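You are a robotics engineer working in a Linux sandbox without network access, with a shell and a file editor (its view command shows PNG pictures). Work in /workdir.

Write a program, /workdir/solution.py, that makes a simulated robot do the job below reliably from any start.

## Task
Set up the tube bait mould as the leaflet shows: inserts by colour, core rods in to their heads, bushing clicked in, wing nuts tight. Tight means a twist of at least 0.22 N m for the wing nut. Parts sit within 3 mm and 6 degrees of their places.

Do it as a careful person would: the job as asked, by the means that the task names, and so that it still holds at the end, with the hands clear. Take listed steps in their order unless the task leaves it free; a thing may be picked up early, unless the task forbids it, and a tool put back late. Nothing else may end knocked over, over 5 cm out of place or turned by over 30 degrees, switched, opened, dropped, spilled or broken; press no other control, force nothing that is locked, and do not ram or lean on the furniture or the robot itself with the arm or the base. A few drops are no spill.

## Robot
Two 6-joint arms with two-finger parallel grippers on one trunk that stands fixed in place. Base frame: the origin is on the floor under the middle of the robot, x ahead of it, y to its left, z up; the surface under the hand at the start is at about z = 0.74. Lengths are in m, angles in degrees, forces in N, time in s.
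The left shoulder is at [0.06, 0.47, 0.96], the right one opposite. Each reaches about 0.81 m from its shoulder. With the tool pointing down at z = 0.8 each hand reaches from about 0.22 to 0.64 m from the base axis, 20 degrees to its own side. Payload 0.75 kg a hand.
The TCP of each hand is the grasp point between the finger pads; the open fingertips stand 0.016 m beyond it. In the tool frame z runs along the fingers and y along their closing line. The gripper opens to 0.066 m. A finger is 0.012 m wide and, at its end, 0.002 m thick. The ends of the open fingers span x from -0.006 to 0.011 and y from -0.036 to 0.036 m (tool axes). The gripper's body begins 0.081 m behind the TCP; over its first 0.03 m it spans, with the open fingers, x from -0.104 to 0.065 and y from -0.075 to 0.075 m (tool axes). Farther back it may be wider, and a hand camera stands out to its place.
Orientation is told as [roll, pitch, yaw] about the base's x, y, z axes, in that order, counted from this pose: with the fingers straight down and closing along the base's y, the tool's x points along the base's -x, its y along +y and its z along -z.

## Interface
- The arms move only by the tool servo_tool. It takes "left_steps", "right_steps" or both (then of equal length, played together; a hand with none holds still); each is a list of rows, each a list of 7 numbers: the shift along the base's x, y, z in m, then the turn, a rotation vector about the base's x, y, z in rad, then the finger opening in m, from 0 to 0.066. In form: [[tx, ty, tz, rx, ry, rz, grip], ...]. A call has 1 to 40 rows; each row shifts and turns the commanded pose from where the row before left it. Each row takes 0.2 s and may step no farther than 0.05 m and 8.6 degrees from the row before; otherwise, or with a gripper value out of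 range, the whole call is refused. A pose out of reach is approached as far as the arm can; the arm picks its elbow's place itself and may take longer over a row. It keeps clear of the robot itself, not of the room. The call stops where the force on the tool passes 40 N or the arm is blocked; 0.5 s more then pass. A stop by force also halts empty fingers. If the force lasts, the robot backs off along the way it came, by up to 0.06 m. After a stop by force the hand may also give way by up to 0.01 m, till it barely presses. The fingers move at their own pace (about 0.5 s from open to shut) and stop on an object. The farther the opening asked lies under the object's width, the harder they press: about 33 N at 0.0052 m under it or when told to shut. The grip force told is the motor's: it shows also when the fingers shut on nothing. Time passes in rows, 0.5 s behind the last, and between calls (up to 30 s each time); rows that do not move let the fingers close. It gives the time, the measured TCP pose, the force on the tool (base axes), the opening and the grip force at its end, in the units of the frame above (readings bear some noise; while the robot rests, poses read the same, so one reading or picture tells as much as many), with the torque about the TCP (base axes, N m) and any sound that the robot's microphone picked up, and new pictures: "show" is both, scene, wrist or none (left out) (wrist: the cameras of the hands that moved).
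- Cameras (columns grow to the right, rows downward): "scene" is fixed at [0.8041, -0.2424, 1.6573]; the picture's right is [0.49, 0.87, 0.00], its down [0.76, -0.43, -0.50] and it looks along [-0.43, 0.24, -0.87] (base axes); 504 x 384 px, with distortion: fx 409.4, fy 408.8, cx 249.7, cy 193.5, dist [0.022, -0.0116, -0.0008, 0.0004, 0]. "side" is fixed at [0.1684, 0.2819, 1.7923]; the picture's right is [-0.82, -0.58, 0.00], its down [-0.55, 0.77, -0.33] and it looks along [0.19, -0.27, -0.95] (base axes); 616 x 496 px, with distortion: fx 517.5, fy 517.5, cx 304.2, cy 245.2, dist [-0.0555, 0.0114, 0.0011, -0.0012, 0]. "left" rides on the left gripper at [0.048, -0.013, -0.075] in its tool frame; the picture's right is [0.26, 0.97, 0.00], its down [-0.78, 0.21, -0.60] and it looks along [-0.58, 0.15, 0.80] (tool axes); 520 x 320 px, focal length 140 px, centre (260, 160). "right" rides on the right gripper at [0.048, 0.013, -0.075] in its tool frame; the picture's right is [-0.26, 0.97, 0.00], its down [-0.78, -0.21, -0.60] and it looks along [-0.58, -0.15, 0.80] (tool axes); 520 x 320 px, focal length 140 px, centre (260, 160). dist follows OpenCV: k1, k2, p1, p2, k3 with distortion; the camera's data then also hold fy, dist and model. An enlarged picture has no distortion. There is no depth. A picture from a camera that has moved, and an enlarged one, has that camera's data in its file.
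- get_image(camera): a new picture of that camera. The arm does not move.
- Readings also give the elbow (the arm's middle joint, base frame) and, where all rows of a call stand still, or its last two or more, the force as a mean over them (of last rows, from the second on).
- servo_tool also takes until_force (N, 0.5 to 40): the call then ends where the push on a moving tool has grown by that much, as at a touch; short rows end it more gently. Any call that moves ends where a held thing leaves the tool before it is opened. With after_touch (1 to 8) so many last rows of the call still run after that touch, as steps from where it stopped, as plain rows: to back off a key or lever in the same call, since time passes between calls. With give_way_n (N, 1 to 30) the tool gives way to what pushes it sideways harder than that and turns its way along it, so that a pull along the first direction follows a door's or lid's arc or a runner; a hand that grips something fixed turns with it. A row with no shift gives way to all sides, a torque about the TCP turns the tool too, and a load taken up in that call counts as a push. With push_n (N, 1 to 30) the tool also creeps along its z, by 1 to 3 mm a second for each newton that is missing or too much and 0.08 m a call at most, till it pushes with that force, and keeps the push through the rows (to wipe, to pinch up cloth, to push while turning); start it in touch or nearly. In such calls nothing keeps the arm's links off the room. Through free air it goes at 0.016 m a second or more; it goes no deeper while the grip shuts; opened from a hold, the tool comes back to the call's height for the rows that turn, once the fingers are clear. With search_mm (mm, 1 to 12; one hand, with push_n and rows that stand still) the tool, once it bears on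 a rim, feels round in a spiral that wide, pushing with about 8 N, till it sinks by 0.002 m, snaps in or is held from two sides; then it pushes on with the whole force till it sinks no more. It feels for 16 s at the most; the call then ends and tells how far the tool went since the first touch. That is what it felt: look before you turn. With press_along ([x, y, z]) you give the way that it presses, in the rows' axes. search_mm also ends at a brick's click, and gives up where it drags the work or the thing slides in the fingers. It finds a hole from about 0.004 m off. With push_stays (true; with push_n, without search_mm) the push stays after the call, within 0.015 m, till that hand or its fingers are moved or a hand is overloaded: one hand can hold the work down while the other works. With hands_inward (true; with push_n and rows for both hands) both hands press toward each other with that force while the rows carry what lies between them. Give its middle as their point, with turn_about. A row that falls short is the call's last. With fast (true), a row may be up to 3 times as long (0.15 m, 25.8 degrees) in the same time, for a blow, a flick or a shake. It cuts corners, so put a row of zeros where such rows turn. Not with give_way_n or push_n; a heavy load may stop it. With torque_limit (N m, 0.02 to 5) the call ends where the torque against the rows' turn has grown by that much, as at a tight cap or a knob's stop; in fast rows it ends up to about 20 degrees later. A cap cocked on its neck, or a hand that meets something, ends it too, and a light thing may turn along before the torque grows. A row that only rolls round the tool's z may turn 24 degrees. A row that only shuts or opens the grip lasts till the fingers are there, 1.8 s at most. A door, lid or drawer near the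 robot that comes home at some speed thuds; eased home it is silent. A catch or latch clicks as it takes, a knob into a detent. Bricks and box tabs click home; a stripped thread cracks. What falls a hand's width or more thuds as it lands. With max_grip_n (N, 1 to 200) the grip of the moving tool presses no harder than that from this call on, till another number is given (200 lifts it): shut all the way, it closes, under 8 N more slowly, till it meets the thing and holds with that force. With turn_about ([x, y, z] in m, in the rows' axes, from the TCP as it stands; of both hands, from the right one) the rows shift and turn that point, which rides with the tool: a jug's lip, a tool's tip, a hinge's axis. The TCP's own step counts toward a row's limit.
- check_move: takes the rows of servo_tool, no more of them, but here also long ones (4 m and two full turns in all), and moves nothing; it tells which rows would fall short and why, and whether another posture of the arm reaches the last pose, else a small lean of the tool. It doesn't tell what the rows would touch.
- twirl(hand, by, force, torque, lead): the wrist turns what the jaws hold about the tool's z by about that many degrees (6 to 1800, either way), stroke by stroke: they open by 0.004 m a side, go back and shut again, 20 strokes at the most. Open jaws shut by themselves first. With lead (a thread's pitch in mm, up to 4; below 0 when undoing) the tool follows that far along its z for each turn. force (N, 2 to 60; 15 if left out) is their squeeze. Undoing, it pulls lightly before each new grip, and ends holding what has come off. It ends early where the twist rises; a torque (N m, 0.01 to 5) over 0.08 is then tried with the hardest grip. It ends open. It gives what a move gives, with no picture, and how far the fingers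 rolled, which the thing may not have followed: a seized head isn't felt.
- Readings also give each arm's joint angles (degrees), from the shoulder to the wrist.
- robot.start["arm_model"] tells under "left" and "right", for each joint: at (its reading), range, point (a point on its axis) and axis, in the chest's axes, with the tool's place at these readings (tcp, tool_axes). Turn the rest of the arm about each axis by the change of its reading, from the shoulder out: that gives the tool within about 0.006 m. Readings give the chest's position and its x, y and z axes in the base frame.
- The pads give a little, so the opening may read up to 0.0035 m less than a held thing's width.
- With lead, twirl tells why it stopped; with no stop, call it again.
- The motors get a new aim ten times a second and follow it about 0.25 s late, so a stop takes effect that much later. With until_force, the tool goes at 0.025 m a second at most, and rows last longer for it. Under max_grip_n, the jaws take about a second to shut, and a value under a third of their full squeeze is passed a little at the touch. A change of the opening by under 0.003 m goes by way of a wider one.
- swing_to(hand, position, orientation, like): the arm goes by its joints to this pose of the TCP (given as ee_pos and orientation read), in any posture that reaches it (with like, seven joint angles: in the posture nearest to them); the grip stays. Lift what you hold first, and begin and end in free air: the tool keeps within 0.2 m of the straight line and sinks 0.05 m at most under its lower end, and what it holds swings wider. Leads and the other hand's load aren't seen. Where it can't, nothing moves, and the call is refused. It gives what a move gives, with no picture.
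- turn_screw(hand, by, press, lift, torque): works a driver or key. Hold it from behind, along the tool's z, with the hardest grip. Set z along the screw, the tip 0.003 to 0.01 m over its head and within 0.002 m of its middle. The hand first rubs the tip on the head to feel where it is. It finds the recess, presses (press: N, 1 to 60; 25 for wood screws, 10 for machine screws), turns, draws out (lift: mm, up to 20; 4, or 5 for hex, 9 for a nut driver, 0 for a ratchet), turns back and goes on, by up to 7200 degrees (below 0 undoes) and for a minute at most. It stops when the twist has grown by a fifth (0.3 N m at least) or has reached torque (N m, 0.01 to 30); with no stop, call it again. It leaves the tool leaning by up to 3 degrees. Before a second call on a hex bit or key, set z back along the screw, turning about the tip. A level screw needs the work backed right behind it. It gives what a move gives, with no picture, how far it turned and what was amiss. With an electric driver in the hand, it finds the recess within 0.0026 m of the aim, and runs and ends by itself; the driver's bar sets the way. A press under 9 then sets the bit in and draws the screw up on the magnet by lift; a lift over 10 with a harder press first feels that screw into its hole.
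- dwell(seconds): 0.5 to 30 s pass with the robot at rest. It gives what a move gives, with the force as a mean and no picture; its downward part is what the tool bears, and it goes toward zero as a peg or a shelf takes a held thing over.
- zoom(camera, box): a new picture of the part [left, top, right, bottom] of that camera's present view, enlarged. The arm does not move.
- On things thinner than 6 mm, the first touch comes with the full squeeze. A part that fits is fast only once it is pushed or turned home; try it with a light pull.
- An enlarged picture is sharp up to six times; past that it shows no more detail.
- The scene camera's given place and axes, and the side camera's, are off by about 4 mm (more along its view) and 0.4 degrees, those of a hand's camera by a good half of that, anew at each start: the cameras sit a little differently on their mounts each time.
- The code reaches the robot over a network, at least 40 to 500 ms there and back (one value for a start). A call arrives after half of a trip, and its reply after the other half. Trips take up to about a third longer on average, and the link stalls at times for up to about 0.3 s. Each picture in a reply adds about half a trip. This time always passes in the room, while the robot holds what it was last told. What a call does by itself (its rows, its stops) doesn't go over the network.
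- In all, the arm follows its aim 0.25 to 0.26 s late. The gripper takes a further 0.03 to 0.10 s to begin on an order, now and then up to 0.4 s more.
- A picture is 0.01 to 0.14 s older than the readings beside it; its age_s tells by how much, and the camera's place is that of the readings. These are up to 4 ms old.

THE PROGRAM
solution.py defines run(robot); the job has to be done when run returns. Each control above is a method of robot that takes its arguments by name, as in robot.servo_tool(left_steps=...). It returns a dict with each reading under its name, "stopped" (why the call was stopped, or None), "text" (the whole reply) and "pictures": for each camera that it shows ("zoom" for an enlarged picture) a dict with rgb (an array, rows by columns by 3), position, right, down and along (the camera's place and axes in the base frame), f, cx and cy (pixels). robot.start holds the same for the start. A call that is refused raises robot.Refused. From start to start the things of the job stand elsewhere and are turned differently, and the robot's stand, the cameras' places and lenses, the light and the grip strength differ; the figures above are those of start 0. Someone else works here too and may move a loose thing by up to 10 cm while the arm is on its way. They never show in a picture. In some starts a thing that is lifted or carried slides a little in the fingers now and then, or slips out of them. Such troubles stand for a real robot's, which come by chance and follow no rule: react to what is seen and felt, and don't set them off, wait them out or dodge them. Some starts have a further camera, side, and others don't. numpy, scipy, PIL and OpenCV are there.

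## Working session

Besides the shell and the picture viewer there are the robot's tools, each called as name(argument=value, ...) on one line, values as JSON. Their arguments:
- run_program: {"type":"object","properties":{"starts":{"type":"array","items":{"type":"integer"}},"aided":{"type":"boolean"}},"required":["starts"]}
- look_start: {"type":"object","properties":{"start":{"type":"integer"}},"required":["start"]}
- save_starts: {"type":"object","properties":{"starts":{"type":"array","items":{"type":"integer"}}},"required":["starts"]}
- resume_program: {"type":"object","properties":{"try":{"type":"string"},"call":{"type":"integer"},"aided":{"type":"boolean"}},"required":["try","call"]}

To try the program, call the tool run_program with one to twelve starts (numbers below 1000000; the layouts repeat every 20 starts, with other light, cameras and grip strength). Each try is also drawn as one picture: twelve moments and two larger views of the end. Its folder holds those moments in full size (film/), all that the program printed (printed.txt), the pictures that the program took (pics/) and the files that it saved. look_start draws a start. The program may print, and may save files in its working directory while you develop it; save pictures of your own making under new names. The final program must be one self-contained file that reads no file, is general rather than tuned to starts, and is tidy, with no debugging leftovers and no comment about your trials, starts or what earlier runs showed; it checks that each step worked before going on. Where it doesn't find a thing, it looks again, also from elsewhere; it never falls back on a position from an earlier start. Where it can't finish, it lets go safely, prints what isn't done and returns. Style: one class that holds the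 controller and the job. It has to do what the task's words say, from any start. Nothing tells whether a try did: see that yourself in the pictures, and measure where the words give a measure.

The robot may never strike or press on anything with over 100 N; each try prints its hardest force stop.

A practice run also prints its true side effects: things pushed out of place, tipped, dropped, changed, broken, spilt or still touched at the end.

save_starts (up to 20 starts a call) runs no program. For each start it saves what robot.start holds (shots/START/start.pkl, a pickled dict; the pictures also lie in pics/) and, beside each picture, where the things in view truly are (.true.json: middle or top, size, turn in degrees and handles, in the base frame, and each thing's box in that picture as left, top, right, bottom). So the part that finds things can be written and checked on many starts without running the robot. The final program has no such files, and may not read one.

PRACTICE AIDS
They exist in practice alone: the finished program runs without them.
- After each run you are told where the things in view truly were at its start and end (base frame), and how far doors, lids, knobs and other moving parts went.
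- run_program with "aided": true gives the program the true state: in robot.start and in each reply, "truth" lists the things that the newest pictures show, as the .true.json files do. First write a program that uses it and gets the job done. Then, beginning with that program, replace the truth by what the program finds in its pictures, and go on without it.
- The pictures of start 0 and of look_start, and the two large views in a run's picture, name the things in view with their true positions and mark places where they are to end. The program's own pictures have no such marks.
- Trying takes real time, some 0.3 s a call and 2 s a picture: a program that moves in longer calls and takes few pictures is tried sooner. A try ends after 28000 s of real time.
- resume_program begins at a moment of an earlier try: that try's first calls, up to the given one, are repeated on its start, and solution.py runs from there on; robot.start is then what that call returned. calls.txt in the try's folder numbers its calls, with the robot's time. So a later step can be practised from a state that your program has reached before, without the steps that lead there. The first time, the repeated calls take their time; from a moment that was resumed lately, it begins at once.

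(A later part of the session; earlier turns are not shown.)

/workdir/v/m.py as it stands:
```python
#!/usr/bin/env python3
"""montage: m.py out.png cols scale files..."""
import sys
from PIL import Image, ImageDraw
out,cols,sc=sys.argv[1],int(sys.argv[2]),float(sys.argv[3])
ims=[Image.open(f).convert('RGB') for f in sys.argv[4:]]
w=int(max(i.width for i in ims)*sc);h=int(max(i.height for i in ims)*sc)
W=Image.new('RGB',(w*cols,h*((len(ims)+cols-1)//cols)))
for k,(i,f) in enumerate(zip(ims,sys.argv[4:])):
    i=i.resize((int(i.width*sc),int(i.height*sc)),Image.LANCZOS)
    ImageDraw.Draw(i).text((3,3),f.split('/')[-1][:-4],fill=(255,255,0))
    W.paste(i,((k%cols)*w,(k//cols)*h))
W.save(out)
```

```bash
cd /workdir; f(){ grep -v "stopped: None | stops so far" runs/034_start$1/log.txt | cut -c1-210; }; f 147 | sed -n '/^\[97[0-9]\]/,/^\[1000\]/p' | head -30;  f 154 | sed -n '/^\[1148\]/,/^\[1213\]/p'; python v/m.py v/a.png 3 1 runs/034_start143/o/{0782,0922,0731}_ex_insert.jpg runs/034_start154/o/{1133,1148,1169,1190,1209}_ex_nut.jpg runs/034_start154/o/1118_load_nut.jpg
```

```text
[970]     servo_tool stopped: stopped in row 38 (right hand): the torque grew by the amount asked; the commanded pose is now the measured one | stopped in row 38 (right hand): the torque grew by the amount aske
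[970]    roll 225 165 q6 99 tq 0.13 stopped in row 38 (right hand): the torq
[971]    roll 166 166 q6 101 tq 0.07 
[972]    roll 168 167 q6 102 tq 0.11 
[973]    roll 169 168 q6 103 tq 0.25 
[974]    roll 171 169 q6 104 tq 0.33 
[975]    roll 172 170 q6 104 tq 0.46 
[976]     servo_tool stopped: stopped in row 4 (right hand): the held thing left the tool; the commanded pose is now the measured one | stopped in row 4 (right hand): the held thing left the tool; the commanded
[978] DONE 16 nut
[978] CHECKPOINT 1945.1 cpu 236 05:38:51
[978]    misfit [-72.9 249.1 -43.7]mm [-0.08 -0.3   0.  ]deg
[978] PICK nut left [359.4 387.1 769.5] cam 0 yaw 0 tilt -0
[982]    match 0.71 [-0.1  0.4  0.5]mm [0.38 0.62 0.01]deg
[989]    load [0.73, 0.74, 0.74, 0.73] [ 0.   1.  -0.4]mm [-0.95  0.29 -0.12]deg w 15.6
[989] SEAT left cam 0 yaw 0 tilt -1
[991]    mould left 20.1 0.81 144 [438.8  53.1 777.5] -6.32
[992]    load [0.78, 0.78, 0.78, 0.78] [ 0.2 -0.  -0.3]mm [-0.13  0.43  0.06]deg w 15.6
[995]    load [0.73, 0.73, 0.76, 0.73] [ 0.2  0.  -0.3]mm [-0.1   0.18  0.06]deg w 15.6
[999]    settle left [0.9 0.  0.6] calls 4
[1000]    sink [-0.9, -0.0, 2.4] (3, -0.9, -0.0, 0.4)
[1148] examine nut True 0.78>0.77>0.77 n2 [528.4  58.5 796.5] moved [-0.   0.3  0.1] z [ 0.11 -0.87 -0.47] tint [0.45 0.48]
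[1148]    misfit [ -9.7 -19.5  -0.5]mm [117.93   7.69   0.  ]deg
[1148] PICK nut left [528.4  58.5 796.5] cam -12 yaw 97 tilt 0
[1151]    match 0.72 [ 0.2  0.2 -0.4]mm [ 1.03 -0.03  0.81]deg
[1156]    load [0.72, 0.72, 0.71, 0.73] [-0.8 -0.1 -0.5]mm [ 0.92 -0.01 -0.39]deg w 40.4
[1156] LAY left [374.7  96.7 759.5] cam -40 yaw -151 tilt 0
[1160]    load [0.72, 0.71, 0.7, 0.72] [-0.5  0.2  0.9]mm [-0.48  0.52  0.84]deg w 40.4
[1162]    settle left [ 1.2 -2.9  2.2] calls 2
[1169] examine nut True 0.77>0.30>0.72 n3 [388.5 104.7 757.7] moved [ 4.6  2.3 -0.3] z [ 0.78  0.42 -0.47] tint [0.44 0.46]
[1169]    misfit [-156.7   12.7  -39.4]mm [-57.26 102.89   0.  ]deg
[1169] PICK nut left [388.5 104.7 757.7] cam -2 yaw -152 tilt -0
[1172]    match 0.66 [-0.3  0.3 -0. ]mm [ 0.13 -0.22  0.66]deg
[1178]    load [0.73, 0.73, 0.72, 0.72] [-1.  -0.6 -0.8]mm [-1.14  0.32  1.43]deg w 40.6
[1178] LAY left [374.7  96.7 759.5] cam -30 yaw -148 tilt -0
[1181]    load [0.7, 0.72, 0.72, 0.72] [-0.4  0.1  0.7]mm [-0.35  0.85  0.48]deg w 40.6
[1190] examine nut True 0.72>0.54>0.71 n3 [389.3 102.3 757.8] moved [ 4.6  2.2 -0.7] z [ 0.76  0.47 -0.45] tint [0.46 0.48]
[1190]    misfit [-155.8    9.7  -39.5]mm [-60.11 100.22   0.  ]deg
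[1190] PICK nut left [389.3 102.3 757.8] cam -3 yaw -148 tilt 0
[1193]    match 0.67 [-0.   0.5 -0.2]mm [ 0.03 -0.19  1.03]deg
[1198]    load [0.67, 0.68, 0.67, 0.67] [-0.8 -0.5 -2.3]mm [-0.31 -0.2   0.89]deg w 40.6
[1198] LAY left [374.7  96.7 759.5] cam -30 yaw -149 tilt 0
[1201]    load [0.71, 0.72, 0.73, 0.72] [-0.8  0.3  1.2]mm [-0.37  0.16  0.31]deg w 40.6
[1209] examine nut True 0.71>0.71>0.71 n4 [385.5  98.8 758.7] moved [ 2.5 -2.7  0.3] z [0.87 0.49 0.02] tint [0.39 0.47]
[1209]    misfit [-160.7    6.   -43.6]mm [-42.8   77.58   0.  ]deg
[1209] PRINT Trying again: no way to take the wing nut.
[1209] RECOVER
[1213] examine nut True 0.71>0.73>0.73 n2 [386.   99.4 759.1] moved [0.4 0.6 0.4] z [0.87 0.49 0.02] tint [0.38 0.43]
```

View /workdir/v/a.png

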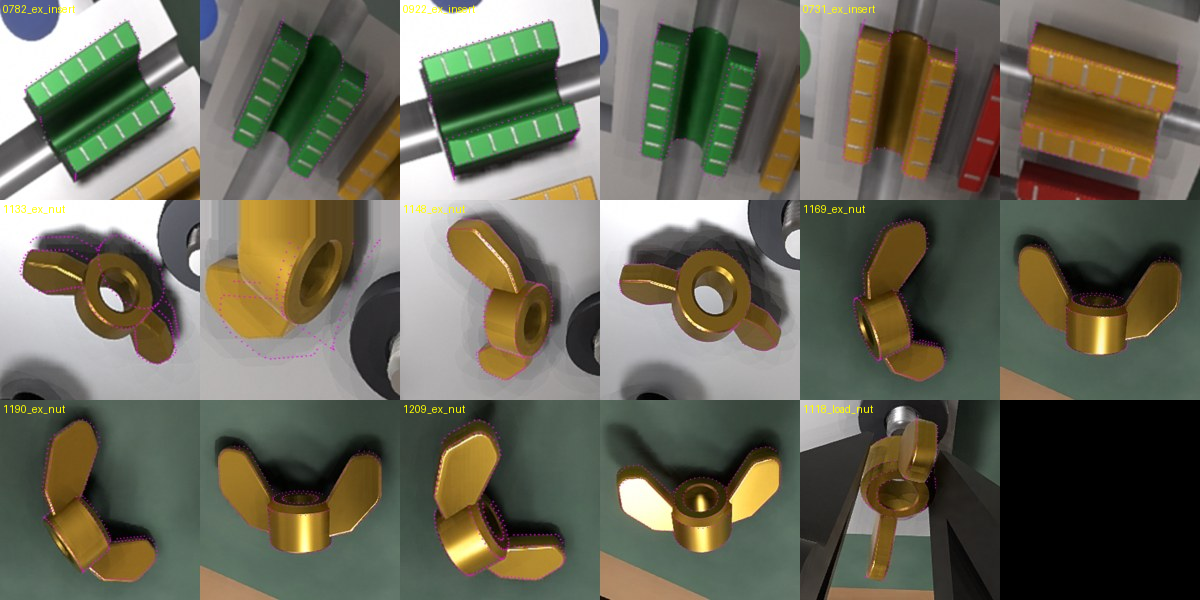

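```bash
cd /workdir; ls; wc -l src/*.py; cat dev/cfg.json; ls runs | tail -20
```

```text
dev
pics
runs
shots
solution.py
src
src_old
src_v1
src_v2
src_v3
start0
v
  129 src/00_head.py
  204 src/10_shapes.py
  125 src/15_kinds.py
  230 src/20_image.py
  115 src/30_arm.py
  171 src/40_motion.py
  189 src/50_seeing.py
  169 src/55_finding.py
  133 src/60_planning.py
  248 src/70_handling.py
  146 src/80_job.py
 1859 total
{}
031_start113
031_start116
031_start117
032_start116
033_start121
033_start123
033_start124
033_start126
033_start129
033_start131
033_start135
033_start136
034_start142
034_start143
034_start145
034_start147
034_start149
034_start154
034_start158
034_start159
```

```bash
cd /workdir; cat src/00_head.py src/10_shapes.py src/15_kinds.py
```

```text
"""Sets up the tube bait mould: pins, inserts, core rods, lid, bushing, washers, wing nuts.

Every thing is located by fitting its edge model to camera pictures. The same fits calibrate
the arms against the mould, and a grasp planner chooses hands, leans and regrasps.
"""
from types import SimpleNamespace as Record

import cv2
import numpy as np
from numpy.lib.stride_tricks import sliding_window_view
from scipy.ndimage import maximum_filter1d
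from scipy.spatial import ConvexHull
from scipy.spatial.transform import Rotation

MM = 0.001
DEG = np.pi / 180
X, Y, Z = np.eye(3)
HANDS = ("left", "right")
TOOL_DOWN = np.diag([-1.0, 1.0, -1.0])
FULL_OPEN = 0.066
FINGER_PLAY = 0.009
TABLE_LEVEL = 0.74
MAT_TINT = np.array([-0.1, 0.06])
SPANNER_POINT, SPANNER_OPENING, SPANNER_ROLL = np.array([0.001, 0, 0.015]), 0.023, 160 * DEG
NUT_TIGHT, TIGHT_TWIST = 0.0178, 0.4


# ---------------------------------------------------------------- rigid motions

def norm(v):
    return float(np.linalg.norm(v))


def unit(v):
    return v / (np.linalg.norm(v, axis=-1, keepdims=True) + 1e-12)


def turn(vector):
    return cv2.Rodrigues(np.asarray(vector, float))[0]


def about(axis, angles):
    """Rotation matrices about the x (0), y (1) or z (2) axis."""
    i, j = (axis + 1) % 3, (axis + 2) % 3
    matrices = np.zeros(np.shape(angles) + (3, 3))
    matrices[..., axis, axis] = 1
    matrices[..., i, i] = matrices[..., j, j] = np.cos(angles)
    matrices[..., j, i], matrices[..., i, j] = np.sin(angles), -np.sin(angles)
    return matrices


def turn_vector(matrix):
    return Rotation.from_matrix(matrix).as_rotvec()


def frame(place=(0, 0, 0), axes=np.eye(3)):
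    pose = np.zeros(np.broadcast_shapes(np.shape(place)[:-1], np.shape(axes)[:-2]) + (4, 4))
    pose[..., :3, :3], pose[..., :3, 3], pose[..., 3, 3] = axes, place, 1
    return pose


def inverse(pose):
    return np.linalg.inv(pose)


def carry(pose, points):
    return np.asarray(points) @ pose[:3, :3].T + pose[:3, 3]


def shifted(pose, shift):
    return frame(pose[..., :3, 3] + shift, pose[..., :3, :3])


def twisted(pose, twist, centre=None):
    """The pose shifted by twist[:3] and turned by twist[3:] about a centre (its own origin by default)."""
    centre = pose[:3, 3] if centre is None else centre
    spin = turn(twist[3:])
    return frame(centre + spin @ (pose[:3, 3] - centre) + twist[:3], spin @ pose[:3, :3])


def difference(target, pose):
    return np.r_[target[:3, 3] - pose[:3, 3], turn_vector(target[:3, :3] @ pose[:3, :3].T)]


def swing(start, end):
    """The shortest rotation that takes one direction to another."""
    axis = np.cross(start, end)
    if norm(axis) < 1e-9:
        axis = np.cross(start, [0.36, 0.48, 0.8])
    return turn(unit(axis) * np.arctan2(norm(np.cross(start, end)), start @ end))


def angle(first, second):
    return float(np.arccos(np.clip(unit(first) @ unit(second), -1, 1)))


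def heading(direction):
    return float(np.arctan2(direction[1], direction[0]))


def spread(*deviations):
    return np.diag(np.square(deviations))


def doubt(across, height, tilt, yaw):
    """The covariance of a pose, from deviations in mm and degrees."""
    return spread(across * MM, across * MM, height * MM, tilt * DEG, tilt * DEG, yaw * DEG)


def lattice(*axes):
    return np.stack(np.meshgrid(*axes, indexing="ij"), -1).reshape(-1, len(axes)).astype(float)


def cheapest(costs, complaint):
    """The index of the least cost; it is an error if all are infinite."""
    if not np.isfinite(np.min(costs, initial=np.inf)):
        raise RuntimeError(complaint)
    return np.unravel_index(costs.argmin(), costs.shape)


def spins(count):
    return frame(axes=about(2, np.arange(count) * 2 * np.pi / count))


def tool_axes(yaw, lean=0.0):
    """Fingers down, turned by yaw, their tips leaning away from the hand's camera."""
    return about(2, yaw) @ TOOL_DOWN @ about(1, -np.asarray(lean))


# ---------------------------------------------------------------- shapes (given in mm, kept in m)

def line(start, end, step=1.0):
    """Edge samples: rows of a point and the edge's direction there."""
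    start, end = np.array(start, float), np.array(end, float)
    count = max(1, int(norm(end - start) / step))
    points = start + np.outer((np.arange(count) + 0.5) / count, end - start)
    return np.hstack([points * MM, np.tile(unit(end - start), (count, 1))])


def chain(corners, step=1.0):
    return np.vstack([line(a, b, step) for a, b in zip(corners, corners[1:])])


def ring(centre, radius, step=1.5, u=X, v=Y):
    count = max(8, int(2 * np.pi * radius / step))
    a = (np.arange(count) + 0.5)[:, None] * 2 * np.pi / count
    points = np.array(centre) + radius * (np.cos(a) * u + np.sin(a) * v)
    return np.hstack([points * MM, np.cos(a) * v - np.sin(a) * u])


def block_edges(xs, ys, zs, step):
    return np.vstack([line((xs[0], y, z), (xs[1], y, z), step) for y in ys for z in zs]
                     + [line((x, ys[0], z), (x, ys[1], z), step) for x in xs for z in zs]
                     + [line((x, y, zs[0]), (x, y, zs[1]), step) for x in xs for y in ys])


def drum(profile, at=(0, 0)):
    """Corners of a convex turned body from (radius, height) pairs."""
    a = np.arange(12) * np.pi / 6
    return np.vstack([np.c_[at[0] + r * np.cos(a), at[1] + r * np.sin(a), np.full(12, z)] for r, z in profile])


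def skin(corners, step):
    """Points all over the surface of a convex body."""
    points = []
    for a, b, c in corners[ConvexHull(corners).simplices]:
        count = int(max(norm(b - a), norm(c - a), norm(c - b)) / step * 2) + 1
        i, j = np.triu_indices(count + 1)
        points.append(a + np.outer(i / count, b - a) + np.outer(1 - j / count, c - a))
    points = np.vstack(points)
    cells = np.unique(np.round(points / step), axis=0, return_index=True)[1]
    return np.vstack([corners, points[cells]])


def shape(bodies, edges=(), flanks=()):
    """A rigid model: convex bodies, fixed edges, and round flanks (x, y, radius, low, high) seen as outlines."""
    faces = [np.unique(ConvexHull(body * MM).equations.round(7), axis=0) for body in bodies]
    most = max(len(f) for f in faces)
    corners = np.vstack(bodies) * MM
    middle = (corners.min(0) + corners.max(0)) / 2
    return Record(planes=np.array([np.resize(f, (most, 4)) for f in faces]), corners=corners, middle=middle,
                  radius=np.linalg.norm(corners - middle, axis=1).max(), flanks=flanks, templates={},
                  edges=np.vstack(edges) if len(edges) else np.zeros((0, 6)), bodies=[body * MM for body in bodies])


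def hidden(model, points, eye, margin, grazing=0.0):
    """Which points the model, grown by the margin, hides from the eye (all in the model's frame).

    A point that is seen along a face, at an angle under grazing, counts as hidden too.
    """
    normals = model.planes[..., :3]
    near = points @ normals.transpose(0, 2, 1) + model.planes[:, None, :, 3] - margin
    slope = (normals @ eye + model.planes[..., 3] - margin - grazing * norm(eye - model.middle))[:, None] - near
    cut = -near / np.where(np.abs(slope) < 1e-9, 1e-9, slope)
    enter = np.where(slope <= -1e-9, cut, 0).max(2)
    leave = np.where(slope > -1e-9, cut, 1).min(2)
    return (np.maximum(enter, 0) < np.minimum(leave, 1)).any(0)


def inside(model, points, margin):
    return (points @ model.planes[..., :3].transpose(0, 2, 1) + model.planes[:, None, :, 3] < margin).all(2).any(0)


def seen_edges(model, eye):
    """The model's edge samples and outlines that it does not itself hide from the eye."""
    edges = [model.edges[~hidden(model, model.edges[:, :3], eye, -0.15 * MM, 10 * DEG)]]
    for x, y, radius, low, high in model.flanks:
        towards = eye[:2] / MM - (x, y)
        if norm(towards) > radius * 1.2:
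            for side in (-1, 1):
                a = heading(towards) + side * np.arccos(radius / norm(towards))
                u, v = x + radius * np.cos(a), y + radius * np.sin(a)
                outline = line((u, v, low), (u, v, high), max(1.0, (high - low) / 30))
                edges.append(outline[~hidden(model, outline[:, :3], eye, -0.15 * MM)])
    return np.vstack(edges)


POCKET_X, POCKET_DEPTH, POCKET_PITCH = -27.0, 10.0, 28.0
PIN_HOLES = ((-35.0, -85.0), (35.0, 85.0))
STUDS = ((0.0, -85.0), (0.0, 85.0))
SPRUE, KNOB = (34.0, 0.0), (-3.0, 0.0)
MOULD_HEIGHT, LID_HEIGHT, STUD_HEIGHT, MAT_HEIGHT = 26.0, 12.5, 25.0, 11.0


def mould_shape():
    """The lower half, from the middle of its top face."""
    bodies = [lattice((-50, 50), (-100, 100), (-MOULD_HEIGHT, -POCKET_DEPTH)),
              lattice((-13.7, 50), (-100, 100), (-POCKET_DEPTH - 1, 0)),
              lattice((-50, -40.3), (-100, 100), (-POCKET_DEPTH - 1, 0))]
    walls = [(-100, -66.3), (66.3, 100)] + [(y - 3.7, y + 3.7) for y in (-42, -14, 14, 42)]
    bodies += [lattice((-41, -13), ys, (-POCKET_DEPTH - 1, 0)) for ys in walls]
    bodies += [drum([(4, 0), (4, STUD_HEIGHT - 2.5), (3, STUD_HEIGHT)], at) for at in STUDS]
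    edges = [chain([(-50, -62, 0), (-50, -100, 0), (50, -100, 0), (50, 100, 0), (-50, 100, 0), (-50, 62, 0)], 3)]
    edges += [line((-50, y - 9, 0), (-50, y + 9, 0), 3) for y in (-42, -14, 14, 42)]
    edges += [line((x, y, -20), (x, y, 0), 3) for x in (-50, 50) for y in (-100, 100)]
    edges += [ring((-50, k * POCKET_PITCH, -17), 3.8, 2, Y, Z) for k in range(-2, 3)]
    edges += [ring((*at, STUD_HEIGHT), 3) for at in STUDS]
    edges += [ring((*at, 0), 6.1, 2) for at in PIN_HOLES] + [line((35.3, -58, 0), (35.3, 58, 0), 6)]
    for y in np.arange(-2, 3) * POCKET_PITCH:
        edges.append(ring((POCKET_X, y, -POCKET_DEPTH), 6.9, 2.5))
        for s in (-1, 1):
            edges += [chain([(-40.2, y + 5 * s, 0), (-40.2, y + 10.2 * s, 0), (-13.8, y + 10.2 * s, 0),
                             (-13.8, y + 6 * s, 0)], 3.5),
                      line((-12, y + 5.2 * s, 0), (18, y + 5.2 * s, 0), 6),
                      line((-49, y + 3.7 * s, 0), (-41, y + 3.7 * s, 0), 3.9)]
    return shape(bodies, edges, [(*at, 4, 2, STUD_HEIGHT - 3) for at in STUDS])


def lid_shape():
    """From the middle of its underside."""
    top, knob = LID_HEIGHT, ((13.7, 23.2), (13.8, 38.8), (10.6, 41.6))
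    edges = [block_edges((-50.1, 50.1), (-100.1, 100.1), (0, top), 3), ring((*SPRUE, top), 8.1)]
    edges += [ring((*at, top), 6.0) for at in PIN_HOLES] + [ring((*at, top), 4.5) for at in STUDS]
    edges += [ring((*KNOB, z), r, 2.5) for r, z in knob]
    bodies = [lattice((-50, 50), (-100, 100), (0, top)), drum([(7, top), (7, 24)], KNOB), drum(knob, KNOB)]
    return shape(bodies, edges, [(*KNOB, 13.8, 24, 38)])


def pin_shape():
    profile = ((4.5, -15), (5.97, -13.4), (5.97, 13.4), (4.5, 15))
    return shape([drum(profile)], [ring((0, 0, z), r, 1.2) for r, z in profile], [(0, 0, 5.95, -13, 13)])


def insert_shape():
    """From its middle, the groove along x and open upwards."""
    bodies = [lattice((-12.8, 12.8), (-9.7, 9.7), (-7.7, -2.6))]
    groove = [(4 * np.cos(a), 1.5 - 4 * np.sin(a)) for a in np.linspace(0, np.pi, 7)]
    edges = []
    for s in (-1, 1):
        bodies.append(lattice((-12.8, 12.8), (4.9 * s, 9.8 * s), (-6, 7.5)))
        rail = [(-12.87, 4.9), (12.87, 4.9), (12.87, 9.86), (-12.87, 9.86), (-12.87, 4.9)]
        edges += [chain([(x, y * s, 7.55) for x, y in rail], 1.2),
                  chain([(12.87 * s, *corner) for corner in [(4, 6), *groove, (-4, 6)]], 1.2),
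                  line((-12, 9.7 * s, -7.7), (12, 9.7 * s, -7.7), 1.2),
                  line((12.9 * s, -9, -7.7), (12.9 * s, 9, -7.7), 1.2)]
        edges += [line((x, 9.78 * s, -6.5), (x, 9.78 * s, 7), 1.2) for x in (-12.82, 12.82)]
    return shape(bodies, edges)


def rod_shape():
    """From the underside of its head, z towards the tip."""
    head = ((6.5, -18), (7.1, -17.4), (7.1, -0.3))
    edges = [ring((0, 0, z), r) for r, z in (*head, (2.1, 67.6))]
    bodies = [drum(head), drum([(3.5, -0.3), (3.5, 63), (1.5, 69)])]
    return shape(bodies, edges, [(0, 0, 7.15, -17, -1), (0, 0, 3.55, 1, 63)])


def bushing_shape():
    """From the underside of its collar."""
    rims = ((12.2, 12), (8.5, 12), (7.4, 11.9), (12.3, 2.4), (12.4, 0), (7.4, -11))
    bodies = [drum([(12.4, 0), (12.5, 11.5), (12.2, 12)]), drum([(7.4, -11), (8, -10), (8, 0)])]
    return shape(bodies, [ring((0, 0, z), r) for r, z in rims], [(0, 0, 12.4, 0, 11.5), (0, 0, 8, -10, 0)])


def washer_shape():
    edges = [ring((0, 0, z * side), r) for r, z in ((11.93, 2.1), (5.15, 2.5)) for side in (-1, 1)]
    return shape([drum([(11.4, -2.5), (11.9, -2.1), (11.9, 2.1), (11.4, 2.5)])], edges)


def nut_shape():
    """From the middle of its underside, the wings along x."""
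    wing = [(8.1, 2.6), (13.5, 3.8), (20.3, 11.4), (20.6, 13.9), (19.9, 19.6), (17.4, 21.4), (13.8, 21.4), (7.5, 11.7)]
    hub = ((8.45, 0), (8.45, 9.25), (7, 10.9))
    bodies = [drum(hub)] + [np.array([(x * s, y, z) for x, z in wing for y in (-1.95, 1.95)]) for s in (-1, 1)]
    edges = [ring((0, 0, z), r, 1.2) for r, z in (*hub, (4.65, 10.9))]
    edges += [chain([(x * s, y, z) for x, z in wing]) for s in (-1, 1) for y in (-1.95, 1.95)]
    return shape(bodies, edges, [(0, 0, 8.45, 0, 9.25)])


def finger_shape(side):
    """One finger in the tool's frame, its tip in the plane y = 0."""
    tip = ((-2, 8, 0, 16.5), (-2, 8, 1.7, 16.5))
    middle = ((-16, 17.5, 4.4, -30), (-14, 19, 22, -30))
    root = ((-18, 22, 5, -46), (-23, 33, 24, -42), (-22, 32, 27, -55), (-15, 25, 0, -80), (-15, 25, 28, -80))
    bodies = [np.array([(x, y * side, z) for *xs, y, z in rows for x in xs], float)
              for rows in (tip + middle, middle + root)]
    return shape(bodies)


def palm_shape():
    """The rest of the hand in the tool's frame: rail, cameras and wrist."""
    return shape([lattice((-25, 28), (-75, 75), (-115, -78)), lattice((36, 65), (-26, 26), (-104, -79)),
                  lattice((-104, -25), (-26, 26), (-140, -81)), lattice((-35, 35), (-35, 35), (-235, -110))])


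def hand_points(step):
    """Points on the hand in the tool's frame, each with the side to which it moves as the fingers open."""
    pad = lattice((-6, 0, 6), (0, 2), (10, 15.5)) * MM
    finger = np.vstack([pad] + [skin(body, step * k) for k, body in enumerate(finger_shape(1).bodies, 1)])
    palm = np.vstack([skin(body + 4 * MM * np.sign(body - body.mean(0)), 4 * step) for body in palm_shape().bodies])
    return np.vstack([np.c_[finger * (1, side, 1), np.full(len(finger), side)] for side in (-1, 1)]
                     + [np.c_[palm, np.zeros(len(palm))]])


# ---------------------------------------------------------------- kinds of parts

def grips(point, width, depth=13, cost=0.0, yaws=(0,), leans=range(0, 360, 10)):
    """Ways to pinch a part at a point (mm): tool poses in its frame, its width there, and what each way costs."""
    axes = tool_axes(np.array(yaws)[:, None] * DEG, np.array(leans) * DEG).reshape(-1, 3, 3)
    return Record(poses=frame((np.array(point) - axes @ (1, 0, depth)) * MM, axes),
                  widths=np.full(len(axes), width * MM), costs=np.full(len(axes), cost))


def presses(top, opening):
    """Ways to set the fingertips' lower corners on the top of a part."""
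    leans = np.arange(-40, 41, 10)
    axes = tool_axes(0, leans * DEG)
    corners = np.c_[1 + 6 * np.sign(leans), 0 * leans, np.full(len(leans), 16)]
    return Record(poses=frame((top * Z - np.einsum("nab,nb->na", axes, corners)) * MM, axes),
                  widths=np.full(len(axes), opening * MM))


def resting(model, ups, count):
    """Poses of a model on a floor through the origin, with each of the directions up and turned count ways."""
    axes = (spins(count)[None, :, :3, :3] @ np.array([swing(unit(up), Z) for up in ups])[:, None]).reshape(-1, 3, 3)
    return frame(np.c_[-(axes @ model.middle)[:, :2], -(axes[:, 2] @ model.corners.T).min(1)], axes)


def distinct(poses, symmetries, apart):
    """Leaves out the poses that look like an earlier one to within an angle."""
    flat, kept = poses[:, :3, :3].reshape(-1, 9), np.ones(len(poses), bool)
    for k, pose in enumerate(poses):
        if kept[k]:
            alike = (pose @ symmetries)[:, :3, :3].reshape(-1, 9) @ flat[k + 1:].T
            kept[k + 1:] &= alike.max(0) < 1 + 2 * np.cos(apart)
    return poses[kept]


def kind_of(name, model, ups, symmetries, holds=(), entry=0, course=((0, 0),), **more):
    """What is known of a kind of part.

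    ups: the directions that point up when it rests, the usual one first. entry: the height above its seat (mm)
    at which it meets the rim. course: the places that it passes in the fingers, each as a shift along (mm)
    and a turn about (degrees) its own z from the seat.
    """
    dense = np.vstack([symmetries, symmetries @ spins(48)[1]]) if len(symmetries) > 2 else symmetries
    kind = Record(name=name, shape=model, ups=unit(np.array(ups)), symmetries=symmetries, fits=symmetries,
                  rests=[distinct(resting(model, [up], 48), dense, 2 * DEG) for up in ups], entry=entry * MM,
                  course=[frame(shift * MM * Z, about(2, yaw * DEG)) for shift, yaw in course],
                  points=np.vstack([skin(body, max(0.005, model.radius / 8)) for body in model.bodies]),
                  slack=max(MM, 0.05 * model.radius), large=model.radius > 0.06, weight=0.0, proof=0.6,
                  inward=-Z, presses=None, grey=True)
    all_ups = lattice(*[range(-3, 4)] * 3)
    kind.tumbles = distinct(resting(model, [Z] if kind.large else all_ups[np.abs(all_ups).max(1) == 3], 30),
                            symmetries, 9 * DEG)
    kind.core = model.middle + 0.6 * (kind.points - model.middle)
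    if holds:
        kind.grips = Record(**{key: np.concatenate([vars(way)[key] for way in holds]) for key in vars(holds[0])})
    vars(kind).update(more)
    return kind


def part_kinds():
    round_, halves = spins(24), spins(2)
    either_end = np.vstack([round_, round_ @ frame(axes=about(0, np.pi))])
    kinds = [
        kind_of("mould", mould_shape(), [Z], spins(1)),
        kind_of("guide pin", pin_shape(), [Z, X], either_end,
                [grips((0, 0, 9), 12, 12, leans=range(0, 360, 5)), grips((0, 0, 3), 12, 13, 0.5),
                 grips((0, 0, 5), 12, 15.5, 1.5)], entry=14, course=[(6, 0)], presses=presses(15, 0)),
        kind_of("insert", insert_shape(), [Z, Y, -Z, X], halves,
                [grips((0, 0, 4.5), 19.7), grips((0, 0, 0), 19.7, 13, 0.5), grips((0, 0, -1), 25.7, 12, 1, [90])],
                entry=9.7, course=[(5, 0)], presses=presses(7.5, 12), grey=False),
        kind_of("core rod", rod_shape(), [X - 0.055 * Z, X], round_,
                [grips((0, 0, -10), 14.3), grips((0, 0, -10), 14.3, 14.5, 0.7)], entry=4, course=[(-4, 0), (0, 0)],
                inward=X, presses=grips((0, 0, -25), 0, leans=(60, 75, 90, 105, 120))),
        kind_of("lid", lid_shape(), [Z], spins(1),
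                [grips((*KNOB, 31), 27.6, 8, 0, range(0, 360, 15), range(-30, 36, 5))], entry=25, weight=6.5),
        kind_of("bushing", bushing_shape(), [Z, -Z, X], round_,
                [grips((0, 0, 8), 25, 12), grips((0, 0, 5), 25, 12, 0.5)], entry=11, course=[(4, 0)],
                presses=presses(12, 19), grey=False),
        kind_of("washer", washer_shape(), [Z], either_end,
                [grips((0, 0, 0), 23.9), grips((0, 0, 1), 23.9, 15, 1.5)], entry=12.5, course=[(7, 0)]),
        kind_of("wing nut", nut_shape(), [Z, Y, Y - 0.53 * Z], halves,
                [grips((0, 0, 6), 16.9, 12), grips((0, 0, 15), 41, 12, 3, [90])], course=[(0, 0), (0, -22), (0, -45)],
                fits=round_, grey=False)]
    return {kind.name: kind for kind in kinds}


def leaflet(kinds):
    """The leaflet's steps in their order, each with its seat in the mould's frame."""
    rows = [k * POCKET_PITCH for k in range(2, -3, -1)]
    seats = ([("guide pin", (*at, 1)) for at in PIN_HOLES] + [("insert", (POCKET_X, y, -2)) for y in rows]
             + [("core rod", (-50, y, 0)) for y in rows] + [("lid", (0, 0, 0)), ("bushing", (*SPRUE, LID_HEIGHT))]
             + [("washer", (*at, LID_HEIGHT + 2.5)) for at in STUDS]
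             + [("wing nut", (*at, STUD_HEIGHT)) for at in STUDS])
    return [Record(kind=kinds[name], seat=frame(np.array(place) * MM, about(1, np.pi / 2 * (name == "core rod"))),
                   tints=[], thing=None, presses=0, done=False) for name, place in seats]


def levelled(kind, pose):
    """The pose set exactly on the nearest of the part's resting sides, if it nearly is on one."""
    ups = (kind.ups @ (pose @ kind.symmetries)[:, :3, :3].swapaxes(1, 2)).reshape(-1, 3)
    up = ups[ups[:, 2].argmax()]
    if angle(up, Z) > 6 * DEG:
        return pose
    return twisted(pose, np.r_[0, 0, 0, turn_vector(swing(up, Z))], carry(pose, kind.shape.middle))


def middle_of(thing):
    return carry(thing.pose, thing.kind.shape.middle)


def best_apart(things, distance):
    """The things by falling score, without those that have a better one of their kind that near."""
    kept = {}
    for thing in sorted(things, key=lambda thing: -thing.score):
        middle, others = middle_of(thing)[:2], kept.setdefault(thing.kind.name, [])
        if all(norm(middle - place) > distance for place, _ in others):
            others.append((middle, thing))
    return sorted((thing for others in kept.values() for _, thing in others), key=lambda thing: -thing.score)


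CELL = 0.08
CORNERS = lattice((-0.5, 0.5), (-0.5, 0.5), [0])
GROUND = np.stack(np.meshgrid(np.arange(0.2, 0.75, 0.004), np.arange(-0.55, 0.65, 0.004), indexing="ij"), -1)
```

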